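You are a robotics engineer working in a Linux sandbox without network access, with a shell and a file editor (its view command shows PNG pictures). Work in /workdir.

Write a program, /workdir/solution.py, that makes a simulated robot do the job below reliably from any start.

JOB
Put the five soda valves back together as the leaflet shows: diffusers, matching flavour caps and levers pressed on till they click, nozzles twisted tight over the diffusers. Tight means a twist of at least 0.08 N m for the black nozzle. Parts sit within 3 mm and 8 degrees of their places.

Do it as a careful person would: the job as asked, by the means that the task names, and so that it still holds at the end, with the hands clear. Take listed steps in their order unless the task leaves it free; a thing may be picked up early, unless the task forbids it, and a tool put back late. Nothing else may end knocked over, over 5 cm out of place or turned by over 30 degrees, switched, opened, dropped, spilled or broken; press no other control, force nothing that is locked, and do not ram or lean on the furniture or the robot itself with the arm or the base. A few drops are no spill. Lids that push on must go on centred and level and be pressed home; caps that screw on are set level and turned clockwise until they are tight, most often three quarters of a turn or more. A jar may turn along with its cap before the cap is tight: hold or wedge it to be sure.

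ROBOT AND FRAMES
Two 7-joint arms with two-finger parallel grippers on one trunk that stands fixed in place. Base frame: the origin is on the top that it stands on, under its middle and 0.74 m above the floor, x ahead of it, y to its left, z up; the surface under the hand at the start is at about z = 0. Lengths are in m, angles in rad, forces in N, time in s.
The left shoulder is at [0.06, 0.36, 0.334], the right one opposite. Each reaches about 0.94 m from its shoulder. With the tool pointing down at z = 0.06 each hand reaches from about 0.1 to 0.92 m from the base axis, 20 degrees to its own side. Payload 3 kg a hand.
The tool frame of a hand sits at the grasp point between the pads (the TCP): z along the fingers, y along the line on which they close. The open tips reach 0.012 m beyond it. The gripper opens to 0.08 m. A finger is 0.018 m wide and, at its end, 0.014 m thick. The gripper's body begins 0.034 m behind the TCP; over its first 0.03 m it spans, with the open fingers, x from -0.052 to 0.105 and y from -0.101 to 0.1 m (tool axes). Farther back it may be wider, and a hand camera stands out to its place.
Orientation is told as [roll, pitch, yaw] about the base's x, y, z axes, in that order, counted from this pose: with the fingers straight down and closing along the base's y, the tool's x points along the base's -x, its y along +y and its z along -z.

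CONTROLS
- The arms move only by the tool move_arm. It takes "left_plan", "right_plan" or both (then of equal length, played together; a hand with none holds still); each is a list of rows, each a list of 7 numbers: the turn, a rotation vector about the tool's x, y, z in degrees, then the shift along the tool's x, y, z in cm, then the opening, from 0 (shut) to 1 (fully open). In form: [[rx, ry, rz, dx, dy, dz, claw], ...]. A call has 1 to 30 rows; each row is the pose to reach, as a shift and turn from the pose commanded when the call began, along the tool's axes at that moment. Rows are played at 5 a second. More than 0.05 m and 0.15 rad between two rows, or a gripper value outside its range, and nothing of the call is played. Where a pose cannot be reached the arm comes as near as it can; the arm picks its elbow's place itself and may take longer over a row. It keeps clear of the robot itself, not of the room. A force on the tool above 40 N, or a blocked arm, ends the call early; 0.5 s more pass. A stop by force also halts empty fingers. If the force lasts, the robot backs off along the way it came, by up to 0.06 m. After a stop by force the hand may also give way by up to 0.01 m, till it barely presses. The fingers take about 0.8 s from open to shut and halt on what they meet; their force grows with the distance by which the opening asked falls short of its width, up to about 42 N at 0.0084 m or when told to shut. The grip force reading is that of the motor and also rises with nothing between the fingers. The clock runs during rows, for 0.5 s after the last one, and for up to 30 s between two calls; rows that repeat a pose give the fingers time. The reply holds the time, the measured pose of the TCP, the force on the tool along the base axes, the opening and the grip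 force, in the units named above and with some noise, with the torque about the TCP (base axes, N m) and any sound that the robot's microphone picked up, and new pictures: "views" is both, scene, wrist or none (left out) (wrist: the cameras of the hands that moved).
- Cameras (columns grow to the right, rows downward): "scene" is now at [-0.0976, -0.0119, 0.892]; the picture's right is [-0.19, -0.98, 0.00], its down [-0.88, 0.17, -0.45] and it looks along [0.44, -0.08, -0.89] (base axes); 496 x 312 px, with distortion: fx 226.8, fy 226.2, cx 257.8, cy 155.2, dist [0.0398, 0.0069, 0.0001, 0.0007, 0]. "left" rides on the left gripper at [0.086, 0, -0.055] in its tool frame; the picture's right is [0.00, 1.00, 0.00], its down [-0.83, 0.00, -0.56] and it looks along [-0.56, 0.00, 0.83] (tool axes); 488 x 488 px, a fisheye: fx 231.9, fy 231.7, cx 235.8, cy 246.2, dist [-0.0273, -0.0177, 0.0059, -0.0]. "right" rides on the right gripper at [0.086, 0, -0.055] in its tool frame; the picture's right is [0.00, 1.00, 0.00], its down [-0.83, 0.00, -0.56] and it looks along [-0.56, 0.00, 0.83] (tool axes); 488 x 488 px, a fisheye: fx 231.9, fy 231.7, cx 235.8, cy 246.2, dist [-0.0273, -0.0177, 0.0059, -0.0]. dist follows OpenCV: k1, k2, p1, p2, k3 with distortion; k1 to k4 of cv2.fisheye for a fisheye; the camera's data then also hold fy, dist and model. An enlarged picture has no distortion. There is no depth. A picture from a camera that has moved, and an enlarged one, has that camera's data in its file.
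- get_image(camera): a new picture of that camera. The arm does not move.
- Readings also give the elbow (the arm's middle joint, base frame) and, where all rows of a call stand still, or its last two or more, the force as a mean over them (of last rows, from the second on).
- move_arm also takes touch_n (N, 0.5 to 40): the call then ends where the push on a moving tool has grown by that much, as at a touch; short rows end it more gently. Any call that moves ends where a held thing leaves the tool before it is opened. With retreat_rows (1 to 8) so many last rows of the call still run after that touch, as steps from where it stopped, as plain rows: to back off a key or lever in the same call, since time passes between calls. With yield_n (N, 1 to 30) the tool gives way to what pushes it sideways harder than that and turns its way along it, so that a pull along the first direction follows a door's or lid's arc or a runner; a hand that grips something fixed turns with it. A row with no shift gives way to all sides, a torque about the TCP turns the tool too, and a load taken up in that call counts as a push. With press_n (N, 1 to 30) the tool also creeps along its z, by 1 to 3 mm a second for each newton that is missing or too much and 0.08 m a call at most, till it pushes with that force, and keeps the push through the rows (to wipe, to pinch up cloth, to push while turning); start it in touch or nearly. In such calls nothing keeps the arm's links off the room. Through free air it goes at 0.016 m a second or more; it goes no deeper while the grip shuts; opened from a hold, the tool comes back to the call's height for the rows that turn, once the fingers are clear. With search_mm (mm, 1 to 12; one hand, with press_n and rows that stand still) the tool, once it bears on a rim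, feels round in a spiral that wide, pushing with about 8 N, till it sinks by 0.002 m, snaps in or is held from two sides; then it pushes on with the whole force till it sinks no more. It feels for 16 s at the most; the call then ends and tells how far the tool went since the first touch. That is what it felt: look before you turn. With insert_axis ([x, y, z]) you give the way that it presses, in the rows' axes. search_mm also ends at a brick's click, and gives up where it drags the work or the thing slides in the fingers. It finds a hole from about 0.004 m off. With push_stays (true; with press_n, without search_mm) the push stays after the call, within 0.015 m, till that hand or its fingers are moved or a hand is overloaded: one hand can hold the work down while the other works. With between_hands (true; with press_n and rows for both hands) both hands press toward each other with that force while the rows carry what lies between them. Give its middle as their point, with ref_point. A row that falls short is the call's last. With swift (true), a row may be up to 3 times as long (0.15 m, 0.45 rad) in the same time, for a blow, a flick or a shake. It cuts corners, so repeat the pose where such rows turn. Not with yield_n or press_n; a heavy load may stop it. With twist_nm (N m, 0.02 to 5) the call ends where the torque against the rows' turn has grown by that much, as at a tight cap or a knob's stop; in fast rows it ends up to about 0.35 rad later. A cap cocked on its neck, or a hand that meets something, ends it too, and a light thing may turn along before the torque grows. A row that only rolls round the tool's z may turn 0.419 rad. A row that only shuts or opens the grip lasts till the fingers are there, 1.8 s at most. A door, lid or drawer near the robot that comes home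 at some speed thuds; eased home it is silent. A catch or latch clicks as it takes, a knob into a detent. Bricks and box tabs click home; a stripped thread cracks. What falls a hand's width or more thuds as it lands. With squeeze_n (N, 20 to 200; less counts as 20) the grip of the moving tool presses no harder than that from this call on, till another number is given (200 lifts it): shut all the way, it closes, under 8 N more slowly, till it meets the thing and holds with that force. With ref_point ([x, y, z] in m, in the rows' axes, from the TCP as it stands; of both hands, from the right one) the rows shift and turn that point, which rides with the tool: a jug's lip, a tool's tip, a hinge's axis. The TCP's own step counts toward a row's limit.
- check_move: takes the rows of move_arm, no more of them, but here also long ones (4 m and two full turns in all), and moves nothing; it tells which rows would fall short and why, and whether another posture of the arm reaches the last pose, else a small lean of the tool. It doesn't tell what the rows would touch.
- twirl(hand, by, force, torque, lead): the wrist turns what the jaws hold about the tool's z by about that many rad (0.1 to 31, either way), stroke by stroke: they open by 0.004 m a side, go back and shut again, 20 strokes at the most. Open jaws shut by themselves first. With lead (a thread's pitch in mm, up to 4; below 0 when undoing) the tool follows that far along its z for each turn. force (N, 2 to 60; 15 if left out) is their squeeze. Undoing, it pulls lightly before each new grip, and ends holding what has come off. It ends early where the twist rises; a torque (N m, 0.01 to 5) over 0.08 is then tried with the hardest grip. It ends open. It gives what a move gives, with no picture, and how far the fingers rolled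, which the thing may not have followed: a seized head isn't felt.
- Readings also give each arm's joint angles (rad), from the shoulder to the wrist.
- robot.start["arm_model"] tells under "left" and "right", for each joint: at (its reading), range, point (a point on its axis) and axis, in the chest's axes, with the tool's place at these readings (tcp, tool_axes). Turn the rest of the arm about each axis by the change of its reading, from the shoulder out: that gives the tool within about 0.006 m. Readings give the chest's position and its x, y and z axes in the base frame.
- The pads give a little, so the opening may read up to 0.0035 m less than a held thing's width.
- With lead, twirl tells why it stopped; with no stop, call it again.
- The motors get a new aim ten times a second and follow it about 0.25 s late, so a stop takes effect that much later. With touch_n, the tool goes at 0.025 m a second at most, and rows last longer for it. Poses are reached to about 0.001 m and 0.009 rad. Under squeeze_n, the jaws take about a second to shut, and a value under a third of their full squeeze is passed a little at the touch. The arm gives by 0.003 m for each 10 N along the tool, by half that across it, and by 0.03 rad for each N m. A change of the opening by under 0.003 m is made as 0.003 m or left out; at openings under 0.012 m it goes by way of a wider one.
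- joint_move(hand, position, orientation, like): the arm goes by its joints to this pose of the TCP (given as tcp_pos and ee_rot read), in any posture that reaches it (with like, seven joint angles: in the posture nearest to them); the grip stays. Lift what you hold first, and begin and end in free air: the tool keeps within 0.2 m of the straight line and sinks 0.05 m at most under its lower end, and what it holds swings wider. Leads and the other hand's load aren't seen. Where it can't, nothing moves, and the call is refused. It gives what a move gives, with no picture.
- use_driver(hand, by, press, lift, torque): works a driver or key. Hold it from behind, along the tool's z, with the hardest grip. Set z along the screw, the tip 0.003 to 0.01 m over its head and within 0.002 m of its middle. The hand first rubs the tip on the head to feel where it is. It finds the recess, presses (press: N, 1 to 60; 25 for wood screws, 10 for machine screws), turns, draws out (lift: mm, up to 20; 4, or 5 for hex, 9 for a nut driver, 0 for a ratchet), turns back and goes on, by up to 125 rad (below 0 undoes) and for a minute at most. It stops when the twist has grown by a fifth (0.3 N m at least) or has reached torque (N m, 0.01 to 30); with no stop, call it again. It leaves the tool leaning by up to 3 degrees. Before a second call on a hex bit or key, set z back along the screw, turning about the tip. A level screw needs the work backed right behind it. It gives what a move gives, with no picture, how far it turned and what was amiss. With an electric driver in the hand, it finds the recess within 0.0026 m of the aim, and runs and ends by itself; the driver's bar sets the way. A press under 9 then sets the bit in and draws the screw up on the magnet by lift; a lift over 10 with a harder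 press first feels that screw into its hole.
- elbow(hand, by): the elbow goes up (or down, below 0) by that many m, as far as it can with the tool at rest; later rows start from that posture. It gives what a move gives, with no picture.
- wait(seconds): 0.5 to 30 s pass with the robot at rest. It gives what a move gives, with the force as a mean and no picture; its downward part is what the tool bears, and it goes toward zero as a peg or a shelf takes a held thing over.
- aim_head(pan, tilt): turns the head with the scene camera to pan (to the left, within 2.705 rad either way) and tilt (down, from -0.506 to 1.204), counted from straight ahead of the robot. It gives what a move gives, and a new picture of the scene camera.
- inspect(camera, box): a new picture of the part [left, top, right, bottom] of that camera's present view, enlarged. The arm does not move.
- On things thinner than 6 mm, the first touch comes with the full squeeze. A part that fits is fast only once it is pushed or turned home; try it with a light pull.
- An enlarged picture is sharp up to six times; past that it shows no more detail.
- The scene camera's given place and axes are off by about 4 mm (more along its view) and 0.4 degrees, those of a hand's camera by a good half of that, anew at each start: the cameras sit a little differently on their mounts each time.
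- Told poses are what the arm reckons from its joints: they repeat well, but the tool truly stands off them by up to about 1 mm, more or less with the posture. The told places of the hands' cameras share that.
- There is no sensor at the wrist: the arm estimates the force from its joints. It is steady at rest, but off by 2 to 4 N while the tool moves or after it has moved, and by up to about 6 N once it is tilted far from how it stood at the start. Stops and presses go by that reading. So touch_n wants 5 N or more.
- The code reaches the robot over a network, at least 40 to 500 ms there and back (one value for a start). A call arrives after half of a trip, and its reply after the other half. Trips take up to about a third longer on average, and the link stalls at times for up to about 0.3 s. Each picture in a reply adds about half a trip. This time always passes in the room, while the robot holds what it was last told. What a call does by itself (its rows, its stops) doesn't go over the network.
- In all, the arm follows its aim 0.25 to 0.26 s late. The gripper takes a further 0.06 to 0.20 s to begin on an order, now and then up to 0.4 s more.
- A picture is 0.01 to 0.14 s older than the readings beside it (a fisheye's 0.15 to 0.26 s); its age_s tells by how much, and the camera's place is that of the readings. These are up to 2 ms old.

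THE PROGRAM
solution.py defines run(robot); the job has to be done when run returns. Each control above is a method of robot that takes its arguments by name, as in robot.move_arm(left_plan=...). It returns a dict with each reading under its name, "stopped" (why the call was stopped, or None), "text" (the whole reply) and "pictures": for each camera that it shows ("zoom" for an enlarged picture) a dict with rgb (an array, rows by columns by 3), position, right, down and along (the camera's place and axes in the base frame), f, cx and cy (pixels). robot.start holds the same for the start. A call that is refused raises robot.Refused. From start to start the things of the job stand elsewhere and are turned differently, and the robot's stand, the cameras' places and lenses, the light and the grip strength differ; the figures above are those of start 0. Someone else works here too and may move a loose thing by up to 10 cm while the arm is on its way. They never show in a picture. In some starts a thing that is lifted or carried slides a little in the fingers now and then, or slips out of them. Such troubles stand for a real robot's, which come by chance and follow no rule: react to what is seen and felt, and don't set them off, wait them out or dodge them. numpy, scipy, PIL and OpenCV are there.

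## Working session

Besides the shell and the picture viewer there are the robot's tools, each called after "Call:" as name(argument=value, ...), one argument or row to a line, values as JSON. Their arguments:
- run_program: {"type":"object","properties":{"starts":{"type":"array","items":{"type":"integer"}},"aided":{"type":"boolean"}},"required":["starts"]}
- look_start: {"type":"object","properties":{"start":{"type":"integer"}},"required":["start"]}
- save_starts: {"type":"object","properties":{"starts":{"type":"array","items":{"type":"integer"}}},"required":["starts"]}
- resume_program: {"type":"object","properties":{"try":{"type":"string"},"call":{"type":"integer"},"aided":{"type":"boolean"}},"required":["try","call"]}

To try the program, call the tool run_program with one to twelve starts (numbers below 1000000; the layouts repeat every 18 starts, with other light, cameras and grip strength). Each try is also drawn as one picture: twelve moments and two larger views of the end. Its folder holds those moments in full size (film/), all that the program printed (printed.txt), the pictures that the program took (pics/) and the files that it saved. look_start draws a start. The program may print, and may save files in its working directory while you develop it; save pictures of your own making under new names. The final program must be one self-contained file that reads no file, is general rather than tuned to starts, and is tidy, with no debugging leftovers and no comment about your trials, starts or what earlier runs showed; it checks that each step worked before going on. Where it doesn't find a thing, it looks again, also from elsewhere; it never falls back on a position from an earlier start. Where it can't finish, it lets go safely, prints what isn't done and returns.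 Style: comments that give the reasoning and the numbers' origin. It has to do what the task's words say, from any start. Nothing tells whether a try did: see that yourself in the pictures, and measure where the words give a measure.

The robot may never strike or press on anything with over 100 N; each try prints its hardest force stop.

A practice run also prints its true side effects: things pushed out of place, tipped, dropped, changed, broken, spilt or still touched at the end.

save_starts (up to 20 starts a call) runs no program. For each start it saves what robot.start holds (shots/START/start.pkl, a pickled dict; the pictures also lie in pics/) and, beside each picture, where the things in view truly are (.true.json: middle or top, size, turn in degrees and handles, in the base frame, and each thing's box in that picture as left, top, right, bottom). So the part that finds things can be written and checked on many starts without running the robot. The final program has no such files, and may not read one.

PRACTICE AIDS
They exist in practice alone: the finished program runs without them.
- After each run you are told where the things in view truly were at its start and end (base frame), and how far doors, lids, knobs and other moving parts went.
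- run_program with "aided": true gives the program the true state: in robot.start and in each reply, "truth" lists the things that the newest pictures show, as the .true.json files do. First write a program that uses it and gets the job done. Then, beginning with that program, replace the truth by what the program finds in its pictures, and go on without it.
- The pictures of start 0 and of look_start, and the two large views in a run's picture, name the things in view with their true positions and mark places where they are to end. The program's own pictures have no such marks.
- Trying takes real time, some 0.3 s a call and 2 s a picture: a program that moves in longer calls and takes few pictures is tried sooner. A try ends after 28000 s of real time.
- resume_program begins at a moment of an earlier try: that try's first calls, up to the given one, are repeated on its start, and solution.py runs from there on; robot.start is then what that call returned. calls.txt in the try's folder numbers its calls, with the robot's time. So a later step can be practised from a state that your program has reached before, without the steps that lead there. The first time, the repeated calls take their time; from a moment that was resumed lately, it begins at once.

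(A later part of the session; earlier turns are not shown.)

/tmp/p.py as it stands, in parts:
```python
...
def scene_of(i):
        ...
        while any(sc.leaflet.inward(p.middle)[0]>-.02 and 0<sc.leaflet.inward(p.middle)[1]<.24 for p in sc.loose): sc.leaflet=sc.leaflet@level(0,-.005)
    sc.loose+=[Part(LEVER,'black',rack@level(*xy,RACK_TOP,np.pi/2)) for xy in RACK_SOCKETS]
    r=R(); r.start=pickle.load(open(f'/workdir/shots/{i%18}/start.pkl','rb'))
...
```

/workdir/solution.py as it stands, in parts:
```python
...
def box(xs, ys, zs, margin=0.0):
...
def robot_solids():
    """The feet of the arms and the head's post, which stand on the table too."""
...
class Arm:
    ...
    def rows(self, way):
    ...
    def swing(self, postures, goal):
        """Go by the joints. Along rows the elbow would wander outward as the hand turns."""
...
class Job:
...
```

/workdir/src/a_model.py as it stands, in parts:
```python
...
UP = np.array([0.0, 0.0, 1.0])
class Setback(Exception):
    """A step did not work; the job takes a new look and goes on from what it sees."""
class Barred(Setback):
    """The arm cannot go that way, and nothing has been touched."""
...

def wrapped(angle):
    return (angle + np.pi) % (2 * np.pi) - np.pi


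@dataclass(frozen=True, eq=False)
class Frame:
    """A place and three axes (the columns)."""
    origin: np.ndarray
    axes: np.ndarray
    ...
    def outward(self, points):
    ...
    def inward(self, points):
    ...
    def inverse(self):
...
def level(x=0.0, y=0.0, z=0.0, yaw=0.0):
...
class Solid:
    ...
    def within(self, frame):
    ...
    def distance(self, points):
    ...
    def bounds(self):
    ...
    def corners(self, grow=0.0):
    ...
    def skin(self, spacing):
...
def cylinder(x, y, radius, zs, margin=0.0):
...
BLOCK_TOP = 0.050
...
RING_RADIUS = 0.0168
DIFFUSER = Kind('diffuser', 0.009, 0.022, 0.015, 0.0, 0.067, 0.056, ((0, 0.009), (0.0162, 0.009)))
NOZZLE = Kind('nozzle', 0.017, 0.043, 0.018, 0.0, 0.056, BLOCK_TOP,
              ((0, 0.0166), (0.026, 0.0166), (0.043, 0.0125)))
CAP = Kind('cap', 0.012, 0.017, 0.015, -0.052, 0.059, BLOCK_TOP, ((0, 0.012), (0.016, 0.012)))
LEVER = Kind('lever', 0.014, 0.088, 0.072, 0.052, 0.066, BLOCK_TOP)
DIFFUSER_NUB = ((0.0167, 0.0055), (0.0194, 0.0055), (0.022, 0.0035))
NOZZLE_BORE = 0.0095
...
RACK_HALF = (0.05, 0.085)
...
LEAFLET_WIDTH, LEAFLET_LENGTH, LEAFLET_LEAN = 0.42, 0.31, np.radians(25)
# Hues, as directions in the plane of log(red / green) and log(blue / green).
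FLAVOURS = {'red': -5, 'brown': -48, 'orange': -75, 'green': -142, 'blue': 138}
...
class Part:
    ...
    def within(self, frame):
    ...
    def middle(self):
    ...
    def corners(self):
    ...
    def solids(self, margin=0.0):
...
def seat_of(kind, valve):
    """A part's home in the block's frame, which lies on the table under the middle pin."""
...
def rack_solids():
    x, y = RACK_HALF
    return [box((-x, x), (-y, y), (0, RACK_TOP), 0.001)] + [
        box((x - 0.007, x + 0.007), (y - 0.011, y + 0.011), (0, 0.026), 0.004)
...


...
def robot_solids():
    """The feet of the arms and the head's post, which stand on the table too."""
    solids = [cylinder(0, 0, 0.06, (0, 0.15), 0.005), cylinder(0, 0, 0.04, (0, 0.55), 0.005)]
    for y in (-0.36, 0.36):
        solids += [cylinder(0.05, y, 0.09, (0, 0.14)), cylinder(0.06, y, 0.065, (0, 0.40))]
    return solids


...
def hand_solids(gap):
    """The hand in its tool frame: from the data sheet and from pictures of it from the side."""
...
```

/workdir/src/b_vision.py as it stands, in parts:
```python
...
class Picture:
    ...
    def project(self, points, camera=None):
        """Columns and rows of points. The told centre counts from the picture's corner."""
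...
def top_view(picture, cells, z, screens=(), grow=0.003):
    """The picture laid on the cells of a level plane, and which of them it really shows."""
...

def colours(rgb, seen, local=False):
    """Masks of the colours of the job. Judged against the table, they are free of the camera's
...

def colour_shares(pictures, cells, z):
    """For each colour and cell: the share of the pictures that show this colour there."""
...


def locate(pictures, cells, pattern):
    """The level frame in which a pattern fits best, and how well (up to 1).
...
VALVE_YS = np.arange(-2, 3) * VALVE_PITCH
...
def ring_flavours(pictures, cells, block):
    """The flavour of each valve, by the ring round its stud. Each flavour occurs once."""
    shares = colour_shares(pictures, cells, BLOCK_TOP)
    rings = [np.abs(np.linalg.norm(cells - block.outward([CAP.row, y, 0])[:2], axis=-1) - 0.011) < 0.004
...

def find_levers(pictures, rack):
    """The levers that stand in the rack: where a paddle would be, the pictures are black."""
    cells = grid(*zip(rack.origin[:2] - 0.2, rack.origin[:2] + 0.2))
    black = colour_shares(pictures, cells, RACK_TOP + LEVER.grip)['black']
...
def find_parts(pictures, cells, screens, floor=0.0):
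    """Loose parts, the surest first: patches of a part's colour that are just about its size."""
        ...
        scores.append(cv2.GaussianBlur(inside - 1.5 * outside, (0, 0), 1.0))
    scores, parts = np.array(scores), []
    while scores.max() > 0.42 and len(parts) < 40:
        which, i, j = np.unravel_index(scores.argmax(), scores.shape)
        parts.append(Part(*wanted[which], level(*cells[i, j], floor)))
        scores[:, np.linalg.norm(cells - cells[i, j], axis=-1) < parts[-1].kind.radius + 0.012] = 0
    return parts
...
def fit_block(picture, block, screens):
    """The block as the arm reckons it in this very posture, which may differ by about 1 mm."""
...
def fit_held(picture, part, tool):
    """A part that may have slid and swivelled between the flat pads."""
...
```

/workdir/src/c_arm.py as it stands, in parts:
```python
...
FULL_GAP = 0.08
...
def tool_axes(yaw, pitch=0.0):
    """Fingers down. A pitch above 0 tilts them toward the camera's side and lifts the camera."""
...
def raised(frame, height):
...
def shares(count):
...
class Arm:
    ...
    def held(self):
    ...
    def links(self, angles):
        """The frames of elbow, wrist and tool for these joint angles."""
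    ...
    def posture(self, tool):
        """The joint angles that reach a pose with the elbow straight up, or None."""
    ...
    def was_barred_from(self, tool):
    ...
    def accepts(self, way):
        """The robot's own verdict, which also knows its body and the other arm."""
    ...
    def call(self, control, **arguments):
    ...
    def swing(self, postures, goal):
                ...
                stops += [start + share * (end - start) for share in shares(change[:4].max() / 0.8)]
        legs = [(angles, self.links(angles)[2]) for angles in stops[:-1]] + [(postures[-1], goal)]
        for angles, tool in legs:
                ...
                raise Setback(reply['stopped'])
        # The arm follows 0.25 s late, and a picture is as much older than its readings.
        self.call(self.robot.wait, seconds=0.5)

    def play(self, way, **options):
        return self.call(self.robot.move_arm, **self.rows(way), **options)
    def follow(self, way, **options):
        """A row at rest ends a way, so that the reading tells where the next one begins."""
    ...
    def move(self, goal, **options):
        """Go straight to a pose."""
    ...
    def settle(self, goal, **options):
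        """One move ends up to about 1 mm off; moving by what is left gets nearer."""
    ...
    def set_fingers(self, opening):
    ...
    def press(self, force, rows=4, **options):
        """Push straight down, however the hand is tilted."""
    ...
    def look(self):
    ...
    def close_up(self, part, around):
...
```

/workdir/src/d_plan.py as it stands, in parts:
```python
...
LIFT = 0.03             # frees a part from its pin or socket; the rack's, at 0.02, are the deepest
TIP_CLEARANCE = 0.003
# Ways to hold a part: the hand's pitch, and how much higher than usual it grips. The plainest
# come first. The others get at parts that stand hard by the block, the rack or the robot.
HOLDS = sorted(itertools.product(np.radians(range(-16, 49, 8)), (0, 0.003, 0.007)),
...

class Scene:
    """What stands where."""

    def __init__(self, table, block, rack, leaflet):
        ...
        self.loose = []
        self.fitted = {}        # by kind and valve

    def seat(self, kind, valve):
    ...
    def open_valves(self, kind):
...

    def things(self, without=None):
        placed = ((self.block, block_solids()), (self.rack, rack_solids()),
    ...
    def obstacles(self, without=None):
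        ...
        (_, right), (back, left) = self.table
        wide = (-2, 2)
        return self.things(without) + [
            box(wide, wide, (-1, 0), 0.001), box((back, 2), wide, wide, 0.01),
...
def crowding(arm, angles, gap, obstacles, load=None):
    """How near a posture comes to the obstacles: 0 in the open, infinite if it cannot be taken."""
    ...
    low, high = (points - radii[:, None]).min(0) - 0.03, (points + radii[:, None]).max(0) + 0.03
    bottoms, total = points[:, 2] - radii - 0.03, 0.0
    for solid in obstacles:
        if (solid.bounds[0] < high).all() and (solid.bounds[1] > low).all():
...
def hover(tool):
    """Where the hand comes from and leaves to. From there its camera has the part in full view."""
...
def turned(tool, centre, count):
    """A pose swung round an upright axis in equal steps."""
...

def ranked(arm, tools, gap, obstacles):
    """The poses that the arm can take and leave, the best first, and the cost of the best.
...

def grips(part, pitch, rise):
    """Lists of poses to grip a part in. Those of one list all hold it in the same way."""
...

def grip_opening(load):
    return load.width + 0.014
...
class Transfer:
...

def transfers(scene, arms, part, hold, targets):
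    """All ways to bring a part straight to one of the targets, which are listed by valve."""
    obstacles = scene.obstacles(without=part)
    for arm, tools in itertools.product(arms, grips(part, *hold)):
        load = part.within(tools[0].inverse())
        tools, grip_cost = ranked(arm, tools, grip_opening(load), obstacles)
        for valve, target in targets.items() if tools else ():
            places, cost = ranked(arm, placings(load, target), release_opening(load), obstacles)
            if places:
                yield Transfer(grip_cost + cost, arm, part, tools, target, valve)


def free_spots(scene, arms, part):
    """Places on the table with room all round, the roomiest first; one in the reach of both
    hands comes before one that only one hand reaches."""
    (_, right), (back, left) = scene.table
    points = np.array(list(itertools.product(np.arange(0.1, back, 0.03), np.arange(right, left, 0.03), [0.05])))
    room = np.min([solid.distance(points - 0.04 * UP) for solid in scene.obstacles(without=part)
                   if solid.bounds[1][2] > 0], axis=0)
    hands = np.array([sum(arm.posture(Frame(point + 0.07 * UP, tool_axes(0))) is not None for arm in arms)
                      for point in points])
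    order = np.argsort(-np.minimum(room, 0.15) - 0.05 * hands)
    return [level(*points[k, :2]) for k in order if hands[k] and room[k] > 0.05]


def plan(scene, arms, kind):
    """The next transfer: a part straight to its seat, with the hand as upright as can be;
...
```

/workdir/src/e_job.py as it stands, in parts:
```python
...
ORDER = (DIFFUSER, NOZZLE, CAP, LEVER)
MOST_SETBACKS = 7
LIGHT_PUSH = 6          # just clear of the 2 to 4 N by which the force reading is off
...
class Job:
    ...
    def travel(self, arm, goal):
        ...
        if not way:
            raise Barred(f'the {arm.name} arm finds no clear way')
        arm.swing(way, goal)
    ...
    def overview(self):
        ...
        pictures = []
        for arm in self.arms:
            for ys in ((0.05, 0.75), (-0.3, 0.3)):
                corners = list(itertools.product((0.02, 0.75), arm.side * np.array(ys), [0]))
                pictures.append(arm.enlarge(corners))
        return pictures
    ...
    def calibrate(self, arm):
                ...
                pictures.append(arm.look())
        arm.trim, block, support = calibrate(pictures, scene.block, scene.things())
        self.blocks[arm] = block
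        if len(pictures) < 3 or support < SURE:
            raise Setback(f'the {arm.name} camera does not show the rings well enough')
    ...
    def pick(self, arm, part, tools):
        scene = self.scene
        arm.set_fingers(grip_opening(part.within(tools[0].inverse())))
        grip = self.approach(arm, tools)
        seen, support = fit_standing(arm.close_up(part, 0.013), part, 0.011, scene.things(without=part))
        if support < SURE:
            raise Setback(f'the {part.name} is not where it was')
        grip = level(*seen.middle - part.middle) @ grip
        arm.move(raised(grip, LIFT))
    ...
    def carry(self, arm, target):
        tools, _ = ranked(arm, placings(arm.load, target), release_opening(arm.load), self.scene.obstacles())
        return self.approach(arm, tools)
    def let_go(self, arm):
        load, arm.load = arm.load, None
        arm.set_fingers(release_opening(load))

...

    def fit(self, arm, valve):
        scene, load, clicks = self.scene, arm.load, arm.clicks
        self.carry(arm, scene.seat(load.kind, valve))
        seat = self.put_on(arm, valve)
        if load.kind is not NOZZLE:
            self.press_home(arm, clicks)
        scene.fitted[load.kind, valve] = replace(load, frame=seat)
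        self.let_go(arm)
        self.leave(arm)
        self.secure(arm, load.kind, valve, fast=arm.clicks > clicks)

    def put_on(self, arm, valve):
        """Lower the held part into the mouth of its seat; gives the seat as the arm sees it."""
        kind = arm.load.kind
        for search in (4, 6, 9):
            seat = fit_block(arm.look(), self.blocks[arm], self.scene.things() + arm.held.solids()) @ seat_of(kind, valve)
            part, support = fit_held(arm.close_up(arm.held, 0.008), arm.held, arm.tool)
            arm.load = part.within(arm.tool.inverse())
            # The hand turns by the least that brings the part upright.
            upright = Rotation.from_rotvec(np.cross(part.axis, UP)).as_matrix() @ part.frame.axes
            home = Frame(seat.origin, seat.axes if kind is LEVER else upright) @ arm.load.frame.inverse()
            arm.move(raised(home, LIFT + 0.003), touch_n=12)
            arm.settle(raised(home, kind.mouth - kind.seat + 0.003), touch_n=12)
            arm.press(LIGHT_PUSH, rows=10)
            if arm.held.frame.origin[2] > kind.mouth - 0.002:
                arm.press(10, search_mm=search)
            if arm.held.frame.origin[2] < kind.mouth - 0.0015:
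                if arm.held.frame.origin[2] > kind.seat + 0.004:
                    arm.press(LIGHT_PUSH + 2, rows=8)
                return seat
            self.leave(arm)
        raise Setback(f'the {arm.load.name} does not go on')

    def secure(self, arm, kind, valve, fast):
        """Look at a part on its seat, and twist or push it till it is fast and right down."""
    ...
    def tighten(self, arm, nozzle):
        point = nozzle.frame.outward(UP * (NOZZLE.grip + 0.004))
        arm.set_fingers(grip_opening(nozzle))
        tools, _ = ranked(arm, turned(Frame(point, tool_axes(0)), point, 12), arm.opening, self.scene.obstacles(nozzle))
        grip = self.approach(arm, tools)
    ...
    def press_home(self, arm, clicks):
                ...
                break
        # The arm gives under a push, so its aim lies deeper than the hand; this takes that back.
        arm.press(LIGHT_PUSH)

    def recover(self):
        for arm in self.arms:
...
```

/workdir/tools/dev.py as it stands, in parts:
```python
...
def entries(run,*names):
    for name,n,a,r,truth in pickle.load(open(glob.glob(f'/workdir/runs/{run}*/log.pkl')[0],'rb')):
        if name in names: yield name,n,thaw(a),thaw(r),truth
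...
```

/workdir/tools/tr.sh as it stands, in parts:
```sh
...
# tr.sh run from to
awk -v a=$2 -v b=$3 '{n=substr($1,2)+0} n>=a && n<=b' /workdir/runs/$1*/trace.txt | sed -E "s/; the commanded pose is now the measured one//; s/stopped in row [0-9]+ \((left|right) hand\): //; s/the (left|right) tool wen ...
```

View /tmp/a.png

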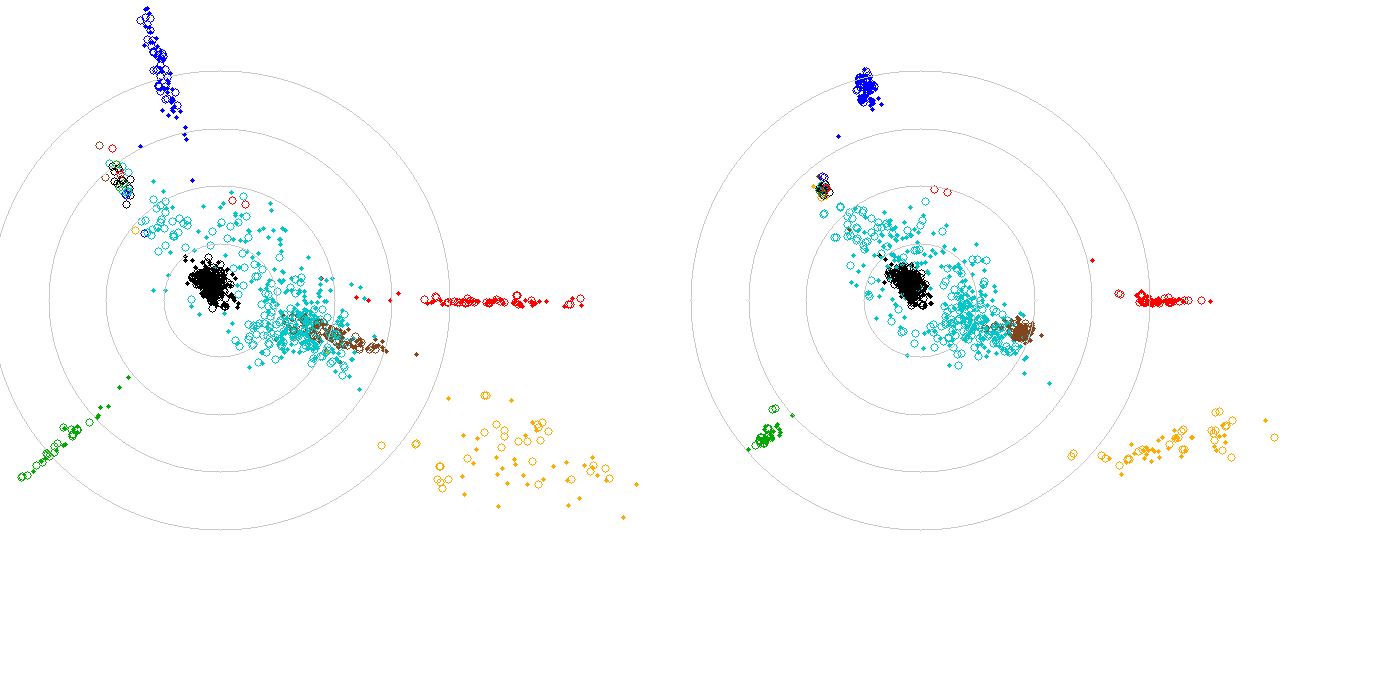

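```bash
cd /workdir && cat > tools/ed.py <<'E'
def edit(p,*pairs):
    p='/workdir/src/'+p; s=open(p).read()
    for a,b in zip(pairs[::2],pairs[1::2]):
        if isinstance(a,tuple):   # from marker up to (not including) marker
            assert s.count(a[0])==1,(s.count(a[0]),a[0]); i=s.index(a[0]); j=s.index(a[1],i+1) if a[1] else len(s); s=s[:i]+b+s[j:]
        else:
            assert s.count(a)==1,(s.count(a),a); s=s.replace(a,b)
    open(p,'w').write(s)
E
cd tools && python3 - <<'E'
from ed import edit
edit('a_model.py',
("# Hues, as directions","\n\n@dataclass(frozen=True, eq=False)\nclass Part"),
"""# Hue (degrees) and strength of the flavours' colours; see misfits().
FLAVOURS = {'red': (0, 1.1), 'orange': (-30, 1.55), 'brown': (-17, 0.2),
            'green': (-138, 0.8), 'blue': (105, 0.9)}
TABLE_TINT = (0.73, 1.0, 1.3)       # the pale blue top against white things, in linear light
""",
"((0, 0.009), (0.0162, 0.009))","((0, 0.009), (0.0168, 0.009))",
"((0.0167, 0.0055), (0.0194, 0.0055), (0.022, 0.0035))","((0.017, 0.0055), (0.0197, 0.0055), (0.0222, 0.0035))",
"""    x, y = RACK_HALF
""","""    x, y = np.add(RACK_HALF, 0.003)     # its place is known to about that
""",
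"cylinder(0.05, y, 0.09, (0, 0.14)), cylinder(0.06, y, 0.065, (0, 0.40))","cylinder(0.06, y, 0.103, (0, 0.14)), cylinder(0.06, y, 0.08, (0, 0.40))",
'''"""The feet of the arms and the head's post, which stand on the table too."""''','''"""The head's post and the arms' feet, with the room that the robot itself keeps round them."""''',
("def wrapped(","@dataclass"),"")
edit('b_vision.py',
("def colours(","def colour_shares"),'''def table_colour(rgb, seen):
    """Colours are judged against the table's, which frees them of a camera's cast and exposure.
    Of all that fills much of a view, the table is the bluest."""
    rgb = rgb[seen] + 1
    blueness = rgb[:, 2] / (rgb[:, 0] + 6)
    return np.median(rgb[blueness >= np.median(blueness)], axis=0) if len(rgb) else np.ones(3)


def misfits(ratios):
    """How unlike each flavour colours are, given against the table; 1 is the usual scatter.
    Glare adds the same light to all channels, so their differences in linear light are used."""
    red, green, blue = np.moveaxis(ratios ** 2.2 * TABLE_TINT, -1, 0)
    tint = red - green + 1j * (blue - green) + 1e-9
    apart = [np.log(tint / strength / np.exp(1j * np.radians(hue))) for hue, strength in FLAVOURS.values()]
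    return np.hypot(np.real(apart) / 0.55, np.imag(apart) / 0.26)


def colours(rgb, seen, local=False):
    """Masks of the colours of the job; if local, against the table nearby, shadows and all."""
    table = table_colour(rgb, seen)
    if local:
        table = cv2.medianBlur(np.where(seen[..., None], rgb, table).astype(np.uint8), 41) + 1.0
    # The offset keeps the grain in dark places from counting as colour.
    red, green, blue = np.moveaxis(np.log((rgb + 6) / (table + 6)), -1, 0)
    warmth, light = red - blue, np.max([red, green, blue], axis=0)
    grey = -np.log(TABLE_TINT) / 2.2
    purity = np.hypot(red - green - grey[0], blue - green - grey[2])
    misfit = misfits(rgb / table)
    masks = {name: own <= np.minimum(misfit.min(0), 1.8) for name, own in zip(FLAVOURS, misfit)}
    masks['brown'] &= green < -0.05     # white things have a tinge of it too, but are lighter
    masks['vivid'] = (purity > 0.4) | ((purity > 0.17) & (warmth > 0.4))
    masks['white'] = (warmth > 0.1) & (purity < 0.17) & (light > (0.1 if local else -0.2))
    masks['black'] = (light < -0.65) & (purity < 0.35) & ~masks['brown']
    masks['table'] = (np.abs(warmth) < 0.13) & (light > -0.9)
    return {name: mask & seen for name, mask in masks.items()}


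''',
("    shares = colour_shares(pictures, cells, BLOCK_TOP)","\n\ndef find_levers"),
'''    costs = np.zeros((len(VALVE_YS), len(FLAVOURS)))
    for picture in pictures:
        rgb, seen = top_view(picture, cells, BLOCK_TOP)
        ratios = rgb / table_colour(rgb, seen)
        for valve, y in enumerate(VALVE_YS):
            away = np.linalg.norm(cells - block.outward([CAP.row, y, 0])[:2], axis=-1)
            costs[valve] += np.minimum(misfits(ratios[seen & (away > 0.008) & (away < 0.015)]), 6).sum(1)
    return [list(FLAVOURS)[k] for k in linear_sum_assignment(costs)[1]]
''')
E
cd .. && sed -i "s|glob.glob(f'/workdir/runs/{run}\*/log.pkl')\[0\]|sorted(glob.glob(f'/workdir/runs/{run}*/log.pkl'),key=len)[0]|" tools/dev.py && sed -i 's|/workdir/runs/$1\*/trace.txt|/workdir/runs/$1/trace.txt|' tools/tr.sh && cat > tools/surv.py <<'E'
exec(open('/workdir/tools/dev.py').read())
LAY=pickle.load(open('/workdir/tools/lay.pkl','rb'))
def one(run):
    i=int(run.split('start')[1]); E=list(entries(run,'find_parts','ring_flavours','locate'))
    o=[]
    for name,n,a,r,T in E[:3]:
        if name=='locate' and len(sys.argv)>2: f,s=locate(a[0],a[1],a[2]); o.append('%.2f/%.0f'%(s,1000*np.linalg.norm(f.origin-r[0].origin)))
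    for name,n,a,r,T in E:
        if name=='ring_flavours': o.append(''.join(f[:2] for f in ring_flavours(*a)))
    for name,n,a,r,T in [e for e in E if e[0]=='find_parts'][:1]:
        P=find_parts(*a[:3]); L=LAY[i%18]
        hit=lambda p,n,c:np.linalg.norm(p.middle[:2]-c[:2])<.009 and n.split()[0]==p.colour
        o+=['MISS %s %s'%(n,c[:2]) for n,c in L if not any(hit(p,n,c) for p in P)]
        o+=['FALSE#%d %s %s'%(k,p.name,p.middle[:2].round(3)) for k,p in enumerate(P) if not any(hit(p,n,c) for n,c in L)]
    return run,o
from multiprocessing import Pool
for r,o in Pool(2).imap(one,sorted(os.path.basename(os.path.dirname(r)) for r in glob.glob(f'/workdir/runs/{sys.argv[1]}*/log.pkl'))): print(r,*o)
E
export OMP_NUM_THREADS=1; python3 tools/surv.py "01[456]" 1
```

```text
014_start2 0.82/0 0.63/0 0.82/0 regrblorbr MISS cup lever [ 0.375 -0.155] FALSE#15 black nozzle [0.552 0.754] FALSE#16 black nozzle [0.074 0.754] FALSE#17 black nozzle [0.498 0.754]
014_start8 0.88/0 0.63/0 0.71/0 regrblorbr MISS cup lever [ 0.425 -0.305]
015_start1 0.84/0 0.69/0 0.79/0 regrblorbr MISS cup lever [ 0.425 -0.405] MISS cup lever [ 0.425 -0.465]
015_start11 0.77/0 0.52/0 0.62/0 regrblorbr MISS cup lever [ 0.425 -0.205] FALSE#15 white diffuser [ 0.596 -0.136]
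015_start13 0.80/2 0.52/0 0.60/0 regrblorbr MISS brown flavour cap [ 0.629 -0.224] MISS cup lever [ 0.425 -0.205] MISS cup lever [ 0.425 -0.265] FALSE#5 brown cap [ 0.62  -0.226] FALSE#15 white diffuser [ 0.502 -0.236] FALSE#16 black nozzle [ 0.54  -0.158] FALSE#17 black nozzle [ 0.778 -0.144]
015_start15 0.81/0 0.50/0 0.62/0 regrblorbr MISS cup lever [ 0.425 -0.305] MISS cup lever [ 0.425 -0.365] MISS cup lever [ 0.425 -0.425] FALSE#15 white diffuser [0.75  0.208] FALSE#16 black nozzle [ 0.046 -0.044]
015_start17 0.84/0 0.55/0 0.78/0 regrblorbr MISS cup lever [ 0.375 -0.255]
015_start3 0.82/0 0.54/0 0.69/4 regrblorbr MISS cup lever [ 0.425 -0.305] MISS cup lever [ 0.425 -0.365] MISS cup lever [ 0.425 -0.425] MISS cup lever [ 0.485 -0.335] FALSE#11 white diffuser [0.208 0.156] FALSE#15 white diffuser [ 0.69  -0.176]
016_start0 0.88/0 0.64/0 0.73/0 regrblorbr MISS cup lever [ 0.425 -0.405] FALSE#15 white diffuser [0.736 0.108] FALSE#16 black nozzle [ 0.714 -0.318] FALSE#17 blue cap [0.142 0.432]
016_start11 0.77/0 0.52/0 0.62/0 regrblorbr MISS cup lever [ 0.425 -0.205] FALSE#15 white diffuser [ 0.596 -0.136]
016_start14 0.86/0 0.64/0 0.79/2 MISS cup lever [ 0.375 -0.505] MISS cup lever [ 0.375 -0.565] FALSE#15 black nozzle [0.74  0.084] FALSE#16 black nozzle [ 0.74 -0.45] FALSE#17 black nozzle [ 0.74 -0.63]
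016_start15 0.81/0 0.50/0 0.61/2 regrblorbr MISS cup lever [ 0.425 -0.305] MISS cup lever [ 0.425 -0.365] MISS cup lever [ 0.425 -0.425] FALSE#15 white diffuser [ 0.61 -0.21] FALSE#16 black nozzle [ 0.046 -0.044]
016_start17 0.84/0 0.56/0 0.77/2 regrblorbr MISS cup lever [ 0.375 -0.255]
016_start3 0.82/0 0.54/0 0.69/4 regrblorbr MISS cup lever [ 0.425 -0.305] MISS cup lever [ 0.425 -0.365] MISS cup lever [ 0.425 -0.425] MISS cup lever [ 0.485 -0.335] FALSE#11 white diffuser [0.208 0.156] FALSE#15 white diffuser [ 0.69  -0.176]
016_start4 0.80/2 0.62/0 0.73/0 regrblorbr MISS cup lever [ 0.425 -0.405] MISS cup lever [ 0.425 -0.465] MISS cup lever [ 0.425 -0.525] MISS cup lever [ 0.485 -0.435]
016_start5 0.83/0 0.61/0 0.77/0 regrblorbr MISS cup lever [ 0.425 -0.405] MISS cup lever [ 0.425 -0.465] MISS cup lever [ 0.425 -0.525] MISS cup lever [ 0.485 -0.435]
```

```bash
cd /workdir && sed -i "s/L=LAY\[i%18\]/L=[x for x in LAY[i%18] if 'lever' not in x[0]]/" tools/surv.py && cat > tools/map.py <<'E'
exec(open('/workdir/tools/dev.py').read())
# map.py run [index of survey]
E=list(entries(sys.argv[1],'find_parts')); name,n,a,r,T=E[int(sys.argv[2]) if len(sys.argv)>2 else 0]; ims=[]
for pic in a[0]:
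    im=np.ascontiguousarray(pic.data['rgb'][...,::-1])
    for s in a[2]:
        if s.half.max()<.04 and s.bounds[1][2]<.07: continue
        c=s.corners(); 
        if pic.camera.inward(c)[:,2].min()<.05: continue
        cv2.polylines(im,[cv2.convexHull(pic.project(c).round().astype(np.int32))],True,(0,255,255),1)
    for p in find_parts(*a[:3]): cv2.circle(im,tuple(map(int,pic.project(p.middle).round())),11,(255,0,255),1)
    ims.append(im)
mont(ims,2)
E
python3 tools/map.py 015_start13
```

```text
(no output)
```

View /tmp/a.png

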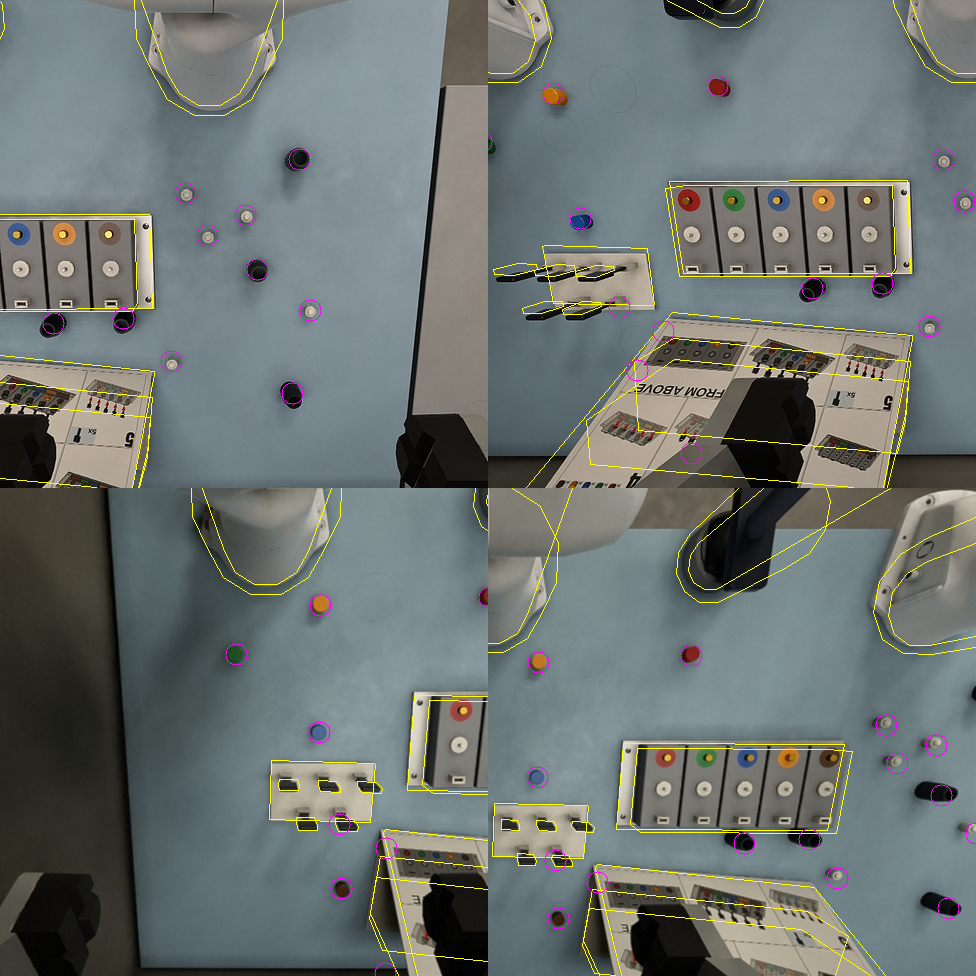

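```bash
cd /workdir/tools && python3 - <<'E'
from ed import edit
edit('b_vision.py',
"""    scores, parts = np.array(scores), []
""","""    scores, parts = np.array(scores), []
    points = np.c_[cells.reshape(-1, 2), np.full(seen.size, floor + 0.015)]
    for solid in screens:
        scores[:, solid.distance(points).reshape(seen.shape) < 0.004] = 0
""")
edit('c_arm.py',
("        legs = [(angles, self.links","        # The arm follows 0.25"),
"""        stops = [postures[0], *stops[:-1], postures[-1]]
        for start, end in itertools.pairwise(stops):
            tool = goal if end is stops[-1] else self.links(end)[2]
            orientation = Rotation.from_matrix(tool.axes @ tool_axes(0)).as_euler('xyz')
            try:
                self.call(self.robot.joint_move, hand=self.name, position=tool.origin.tolist(),
                          orientation=orientation.tolist(), like=end.tolist())
            except Barred:
                self.dodge(start, end, tool)
            if self.reading['stopped']:
                raise Setback(self.reading['stopped'])
""",
"""    def play(self, way""","""    def dodge(self, start, end, tool):
        \"\"\"Go a leg by rows after all: close to the robot's body, the elbow has to give way.\"\"\"
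        count = (np.abs(end - start) * [20, 20, 8, 15, 8, 8, 8]).sum()
        way = [self.links(start + share * (end - start))[2] for share in shares(count)[:-1]] + [tool]
        for first in range(0, len(way), 28):
            if not self.accepts(way[first:first + 28]):
                raise Barred(f'the {self.name} arm would meet the robot')
            self.follow(way[first:first + 28])

    def play(self, way""")
edit('d_plan.py',
("# Ways to hold a part","\n\nclass Scene"),
"""# Ways to hold a part: a cost, the hand's pitch, and how much higher than usual it grips. Leaning
# and high holds get at parts that stand hard by the block, the rack or the robot.
HOLDS = sorted((abs(pitch - 1) / 25 + rise / 0.004, np.radians(pitch), rise)
               for pitch in range(-16, 49, 8) for rise in (0, 0.003, 0.007))
""",
"""        self.fitted = {}        # by kind and valve
""","""        self.doubted = []       # loose parts that a close look did not bear out
        self.fitted = {}        # by kind and valve
""",
"""    def things(self""","""    def seats_for(self, part):
        return {valve: self.seat(part.kind, valve) for valve in self.open_valves(part.kind)
                if part.kind is not CAP or self.flavours[valve] == part.colour}

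    def wanted(self, kind):
        \"\"\"The surest of the loose parts, and no more of them than there are seats for.\"\"\"
        parts = []
        for part in self.loose:
            if (part.kind is kind and sum(p.name == part.name for p in parts) < len(self.seats_for(part))
                    and all(np.linalg.norm(p.middle - part.middle) > 0.008 for p in self.doubted)):
                parts.append(part)
        return parts

    def things(self""",
"""        wide = (-2, 2)
""","""        wide, left, right = (-2, 2), max(left, 0.5), min(right, -0.5)   # the robot fills that much
""",
"""    bottoms, total = points[:, 2] - radii - 0.03, 0.0
""","""    bottoms = points[:, 2] - radii - 0.03
    # This near to the other arm's shoulder, the robot often refuses to go.
    total = 3.0 * (np.hypot(*(balls - arm.shoulder * [1, -1, 1])[:, :2].T).min() < 0.22)
""",
("def ranked(","def grips("),
'''def ranked(arm, tools, width, obstacles):
    """The poses in which the arm can grip or let go of a thing this wide, the best first, and
    the cost of the best. If it may, the camera stays on the robot's side, where the rings are."""
    def cost(tool):
        total = np.inf if arm.was_barred_from(tool) else 0.1 * tool.axes[0, 0]
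        for pose, gap in ((tool, width + SPARE), (tool, width),
                          (raised(tool, LIFT), width + SPARE), (hover(tool), width + SPARE)):
            if total < np.inf:
                total += crowding(arm, arm.posture(pose), gap, obstacles) / 2
        return total

    costs = np.array([cost(tool) for tool in tools])
    return [tools[k] for k in costs.argsort() if costs[k] < np.inf], costs.min()


''',
"TIP_CLEARANCE = 0.003\n","TIP_CLEARANCE = 0.003\nSPARE = 0.01            # by which the open fingers stand wider than a part\n",
("def grip_opening(","@dataclass"),"",
("def transfers(","def free_spots"),
'''def transfers(scene, arms, part, hold, targets):
    """All ways to bring a part in one hold to one of the targets, which are listed by valve."""
    obstacles = scene.obstacles(without=part)
    for arm, tools in itertools.product(arms, grips(part, *hold[1:])):
        load = part.within(tools[0].inverse())
        tools, grip_cost = ranked(arm, tools, load.width, obstacles)
        for valve, target in targets.items() if tools else ():
            places, cost = ranked(arm, placings(load, target), load.width, obstacles)
            if places:
                yield Transfer(hold[0] + grip_cost + cost, arm, part, tools, target, valve)


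def best_transfer(scene, arms, part, targets):
    best = None
    for hold in HOLDS:
        if best and best.cost < hold[0] + 1.5:     # table and seat alone make up about 1.5
            break
        best = min(filter(None, [best, *transfers(scene, arms, part, hold, targets)]),
                   key=lambda transfer: transfer.cost, default=None)
    return best


''',
("def plan(",None),
'''def relocation(scene, arms, part):
    """A transfer to a free spot from which the part can go on to its seat."""
    spots = (spot for spot in free_spots(scene, arms, part)[:30]
             if any(transfers(scene, arms, replace(part, frame=spot), HOLDS[0], scene.seats_for(part))))
    steps = (best_transfer(scene, arms, part, {None: spot}) for spot in itertools.islice(spots, 2))
    return next(filter(None, steps), None)


def plan(scene, arms, kind):
    """The next transfer: the part that is easiest to get at goes straight to its seat; failing
    that, a part goes by way of a free spot."""
    parts = scene.wanted(kind)
    for hold in HOLDS:
        found = [t for part in parts for t in transfers(scene, arms, part, hold, scene.seats_for(part))]
        if found:
            # The valve that the fewest parts can get to is served before they are used up.
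            first = min(found, key=lambda t: (len({o.part for o in found if o.valve == t.valve}), t.cost))
            return best_transfer(scene, arms, first.part, {first.valve: first.target})
    return next(filter(None, (relocation(scene, arms, part) for part in parts if kind is not LEVER)), None)
''')
edit('e_job.py',
"arm.set_fingers(grip_opening(part.within(tools[0].inverse())))","arm.set_fingers(part.within(tools[0].inverse()).width + SPARE)",
"""        if support < SURE:
            raise Setback(f'the {part.name} is not where it was')""","""        if support < SURE:
            scene.doubted.append(part)
            raise Setback(f'the {part.name} is not where it was')""",
"release_opening(arm.load)","arm.load.width","release_opening(load)","load.width + SPARE",
("    def fit(self","    def secure("),
'''    def fit(self, arm, valve):
        scene, load, kind = self.scene, arm.load, arm.load.kind
        self.carry(arm, scene.seat(kind, valve))
        for search in (4, 6, 9):
            clicks = arm.clicks
            block = fit_block(arm.look(), self.blocks[arm], scene.things() + arm.held.solids())
            seat = block @ seat_of(kind, valve)
            if self.put_on(arm, seat, search) and (kind is NOZZLE or self.press_home(arm, clicks)):
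                scene.fitted[kind, valve] = replace(load, frame=seat)
                self.let_go(arm)
                self.leave(arm)
                self.secure(arm, kind, valve, fast=kind is not NOZZLE)
                return
            self.leave(arm)
        raise Setback(f'the {load.name} does not go on')

    def put_on(self, arm, seat, search):
        """Lower the held part into the mouth of its seat; tells whether it went in."""
        kind = arm.load.kind
        part, _ = fit_held(arm.close_up(arm.held, 0.008), arm.held, arm.tool)
        arm.load = part.within(arm.tool.inverse())
        # The hand turns by the least that brings the part upright.
        upright = Rotation.from_rotvec(np.cross(part.axis, UP)).as_matrix() @ part.frame.axes
        home = Frame(seat.origin, seat.axes if kind is LEVER else upright) @ arm.load.frame.inverse()
        arm.move(raised(home, LIFT + 0.003), touch_n=12)
        arm.settle(raised(home, kind.mouth - kind.seat + 0.005), touch_n=12)
        arm.press(LIGHT_PUSH, rows=10)
        if arm.held.frame.origin[2] > kind.mouth - 0.002:
            arm.press(10, search_mm=search)
        if kind.seat + 0.004 < arm.held.frame.origin[2]:
            arm.press(LIGHT_PUSH + 2, rows=8)
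        return arm.held.frame.origin[2] < kind.mouth - 0.0015

''',
"""        # The arm gives under a push, so its aim lies deeper than the hand; this takes that back.
        arm.press(LIGHT_PUSH)
""","""        # The arm gives under a push, so its aim lies deeper than the hand; this takes that back.
        arm.press(LIGHT_PUSH)
        return arm.clicks > clicks
""",
"""        self.press_home(arm, clicks)
        return arm.clicks > clicks
""","""        return self.press_home(arm, clicks)
""",
"""        arm.set_fingers(grip_opening(nozzle))
        tools, _ = ranked(arm, turned(Frame(point, tool_axes(0)), point, 12), arm.opening,""","""        arm.set_fingers(nozzle.width + SPARE)
        tools, _ = ranked(arm, turned(Frame(point, tool_axes(0)), point, 12), nozzle.width,""",
"arm.set_fingers(grip_opening(nozzle))","arm.set_fingers(nozzle.width + SPARE)",
"""        for arm in self.arms:
            for ys in""","""        for arm in self.arms:
            if arm.opening < FULL_GAP:
                arm.set_fingers(FULL_GAP)
            for ys in""",
"""        arm.trim, block, support = calibrate(""","""        if len(pictures) < 3:
            raise Setback(f'the {arm.name} arm does not get over the block')
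        arm.trim, block, support = calibrate(""",
"if len(pictures) < 3 or support < SURE:","if support < SURE:",
"MOST_SETBACKS = 7","MOST_SETBACKS = 5")
E
cd .. && cp /tmp/p.py tools/plansim.py && python3 - <<'E'
p='/workdir/tools/plansim.py'; s=open(p).read()
s=s.replace("""    sc.loose+=[Part(LEVER""","""    if i<18:
        sc.loose=[Part(K[n.split()[-1]],n.split()[0],level(*c[:2])) for n,c in pickle.load(open('/workdir/tools/lay.pkl','rb'))[i] if 'lever' not in n]
        import re
        for f in sorted(glob.glob('/workdir/runs/0*/trace.txt'))[::-1]:
            if int(f.split('start')[1].split('/')[0])%18==i:
                L=[l for l in open(f) if '] locate' in l]
                if len(L)>2: v=[float(x) for x in re.findall(r'-?\\d+\\.\\d*',L[2])]; sc.leaflet=level(v[0],v[1],0,v[3]); break
    sc.loose+=[Part(LEVER""")
open(p,'w').write(s)
E
export OMP_NUM_THREADS=1 OPENBLAS_NUM_THREADS=1; timeout 570 python3 tools/plansim.py "range(18)"; python3 tools/map.py 016_start14
```

```text
(0, 20, 40, ['FAIL diffuser[([-0.087, 0.089], [0.28, -0.04])]', 'cap rp32+3R'])
(1, 20, 41, ['dif lp32+3', 'cap rp24+2'])
(2, 20, 38, ['dif lp32+3', 'noz rp24+0', 'cap rp40+3'])
(3, 19, 42, ['dif lp48+3', 'noz rp40+3', 'cap rp32+3'])
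(4, 20, 44, ['cap rp40+3'])
(5, 20, 45, ['dif lp40+3', 'noz rp24+7', 'cap rp16+7'])
(6, 20, 60, ['cap rp40+3'])
(7, 20, 60, ['dif lp24+2', 'FAIL diffuser[([-0.182, 0.363], [0.18, 0.33])]', 'cap rp24+2', 'cap lp24+2'])
(8, 20, 49, ['cap rp24+2', 'cap rp48+3'])
(9, 20, 53, ['dif rp32+3', 'dif lp24+2', 'noz lp24+3', 'cap lp0+7'])
(10, 20, 61, ['noz rp40+3', 'cap lp24+2', 'cap lp24+2'])
(11, 20, 56, ['dif rp24+2', 'dif rp0+7', 'noz lp32+3', 'cap rp32+3', 'cap rp32+3'])
(12, 20, 54, ['noz lp48+7', 'cap lp8+7', 'FAIL cap[([-0.221, -0.306], [0.14, -0.44])]'])
(13, 20, 42, ['noz lp24+3', 'noz lp32+3', 'cap lp32+3', 'FAIL cap[([-0.207, -0.346], [0.16, -0.28])]'])
(14, 20, 88, ['cap rp8+1R', 'cap rp8+1R', 'FAIL cap[([0.096, -0.21], [0.41, -0.44]), ([-0.109, -0.099], [0.21, -0.33])]'])
(15, 20, 51, ['FAIL diffuser[([-0.181, 0.41], [0.18, 0.38])]', 'cap rp0+7'])
(16, 20, 43, ['FAIL diffuser[([-0.171, 0.411], [0.19, 0.38])]', 'noz lp24+0', 'cap lp24+2'])
(17, 20, 39, ['noz lp24+0', 'cap rp40+3', 'cap rp48+3'])
```

View /tmp/a.png

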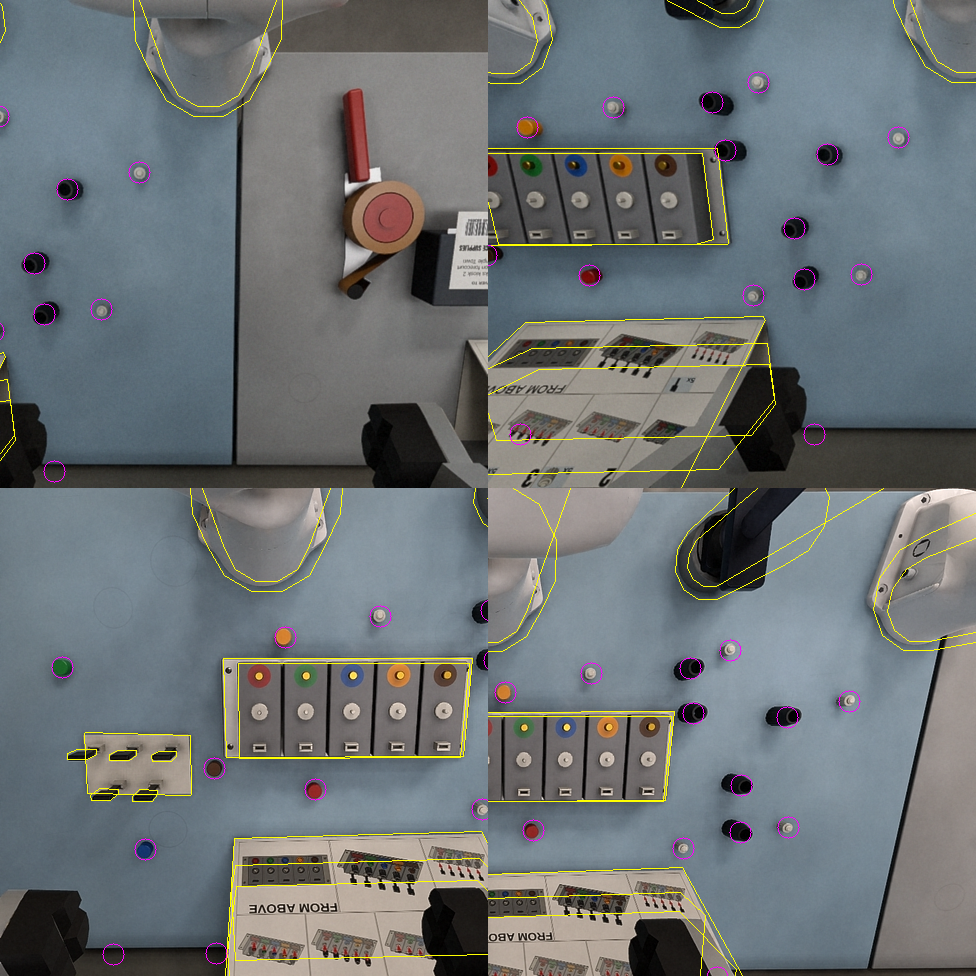

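```bash
cd /workdir && cat src/[a-e]_*.py > solution.py && cat >> solution.py <<'E'

def run(robot):
    import pickle
    job=Job(robot)
    for arm in job.arms:
        arm.move(raised(arm.tool, 0.42 - arm.tool.origin[2]))
        arm.swing([arm.angles, arm.posture(arm.rest)], arm.rest)
    rng=np.random.default_rng(1); out=[]; arm=job.arms[0]
    arm.set_fingers(0.032)
    thin=[cylinder(0.06,y,0.06,(0,0.4)) for y in (-.36,.36)]+robot_solids()[:2]+[box((-2,2),(-2,2),(-1,0))]
    for centre,at in (((0.06,0.36),(0.42,0.36)),((0.06,-0.36),(0.4,-0.25))):
        g=Frame(np.array([*at,0.2]),tool_axes(0)); arm.swing([arm.angles,arm.posture(g)],g)
        n=0
        while n<600:
            r=rng.uniform(0.1,0.17); a=rng.uniform(-1.7,1.7)
            t=Frame(np.array([centre[0]+r*np.cos(a),centre[1]+r*np.sin(a),0.02]),tool_axes(rng.uniform(-np.pi,np.pi),np.radians(rng.uniform(-36,58))))
            if crowding(arm,arm.posture(t),0.032,thin)==np.inf: continue
            n+=1
            out.append((centre,t.origin,t.axes,robot.check_move(**arm.rows([t]))['text']))
    pickle.dump(out,open('probe.pkl','wb'))
E
```

```text
(no output)
```

Call:
run_program(
  starts=[10],
  aided=true,
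)

```text
start 10: the program ran to its end; ended at 260 s after 1213 calls; force stops 0; side effects: none; picture: runs/020_start10/film.png
truly, at the start (base frame, m): white diffuser middle [0.294, 0.442, 0.011], turned -16.0 degrees; white diffuser middle [0.472, 0.543, 0.011], turned 139.0 degrees; white diffuser middle [0.249, 0.308, 0.011], turned 72.0 degrees; white diffuser middle [0.546, 0.152, 0.011], turned -118.0 degrees; black nozzle middle [0.333, 0.497, 0.022], turned -29.0 degrees; black nozzle middle [0.492, 0.042, 0.022], turned 107.0 degrees; black nozzle middle [0.214, 0.382, 0.022], turned 0.0 degrees; black nozzle middle [0.506, 0.285, 0.022], turned -113.0 degrees; black nozzle middle [0.576, 0.444, 0.022], turned -14.0 degrees; brown flavour cap middle [0.497, -0.022, 0.009], turned 7.0 degrees; orange flavour cap middle [0.359, -0.217, 0.009], turned -12.0 degrees; blue flavour cap middle [0.243, -0.341, 0.009], turned -127.0 degrees; green flavour cap middle [0.213, -0.262, 0.009], turned 37.0 degrees; red flavour cap middle [0.487, -0.378, 0.009], turned 26.0 degrees; cup lever middle [0.425, -0.205, 0.05], turned -90.0 degrees; cup lever middle [0.425, -0.265, 0.05], turned -90.0 degrees
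truly, at the end (base frame, m): white diffuser middle [0.294, 0.442, 0.011], turned -16.0 degrees; white diffuser middle [0.472, 0.543, 0.011], turned 139.0 degrees; white diffuser middle [0.249, 0.308, 0.011], turned 72.0 degrees; white diffuser middle [0.234, 0.216, 0.011], turned 45.0 degrees; white diffuser middle [0.546, 0.152, 0.011], turned -118.0 degrees; black nozzle middle [0.333, 0.497, 0.022], turned -29.0 degrees; black nozzle middle [0.492, 0.042, 0.022], turned 107.0 degrees; black nozzle middle [0.214, 0.382, 0.022], turned 0.0 degrees; black nozzle middle [0.506, 0.285, 0.022], turned -113.0 degrees; black nozzle middle [0.576, 0.444, 0.022], turned -14.0 degrees; brown flavour cap middle [0.497, -0.022, 0.009], turned 7.0 degrees; orange flavour cap middle [0.359, -0.217, 0.009], turned -12.0 degrees; blue flavour cap middle [0.243, -0.341, 0.009], turned -127.0 degrees; green flavour cap middle [0.213, -0.262, 0.009], turned 37.0 degrees; red flavour cap middle [0.487, -0.378, 0.009], turned 26.0 degrees; cup lever middle [0.425, -0.205, 0.05], turned -90.0 degrees
```

```bash
cd /workdir && cat > /tmp/q.py <<'E'
exec(open('/workdir/tools/plansim.py').read().split("def sim")[0])
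D=pickle.load(open('runs/020_start10/probe.pkl','rb'))+[d for d in pickle.load(open('runs/017_start10/probe.pkl','rb')) if d[0][1]]
ok=[d for d in D if 'no clear' not in d[3]]; bad=[d for d in D if 'no clear' in d[3] and 'body' in d[3]]
print(len(ok),len(bad),len(D))
H=hand_solids(0.032); groups={'fingers':H[:6],'body':H[6:8],'bulge':H[8:9],'camera':H[9:]}
im=np.full((760,1400,3),255,np.uint8)
for k,(g,S) in enumerate(groups.items()):
    sk=np.vstack([s.skin(.008) for s in S])
    for c,o,a,t in ok:
        P=Frame(o,a).outward(sk)-[*c,0]; P=P[np.hypot(*P[:,:2].T)<.125]
        for x,y,z in P:
            if z<.14: im[int(220-x*1300),int(k*350+175-y*1300)]=(0,120,0)
            im[int(740-z*2000),int(k*350+np.hypot(x,y)*2500)]=(0,120,0) if x>abs(y) else (255,0,0)
    cv2.putText(im,g,(k*350+5,20),0,.6,0)
    for r in (.06,.08,.1): cv2.circle(im,(k*350+175,220),int(r*1300),(0,0,255)); cv2.line(im,(k*350+int(r*2500),370),(k*350+int(r*2500),740),(0,0,255))
    for z in (0,.05,.1,.15): cv2.line(im,(k*350,740-int(z*2000)),(k*350+100,740-int(z*2000)),0)
cv2.imwrite('/tmp/a.png',im)
E
python3 /tmp/q.py
```

```text
1125 649 1860
```

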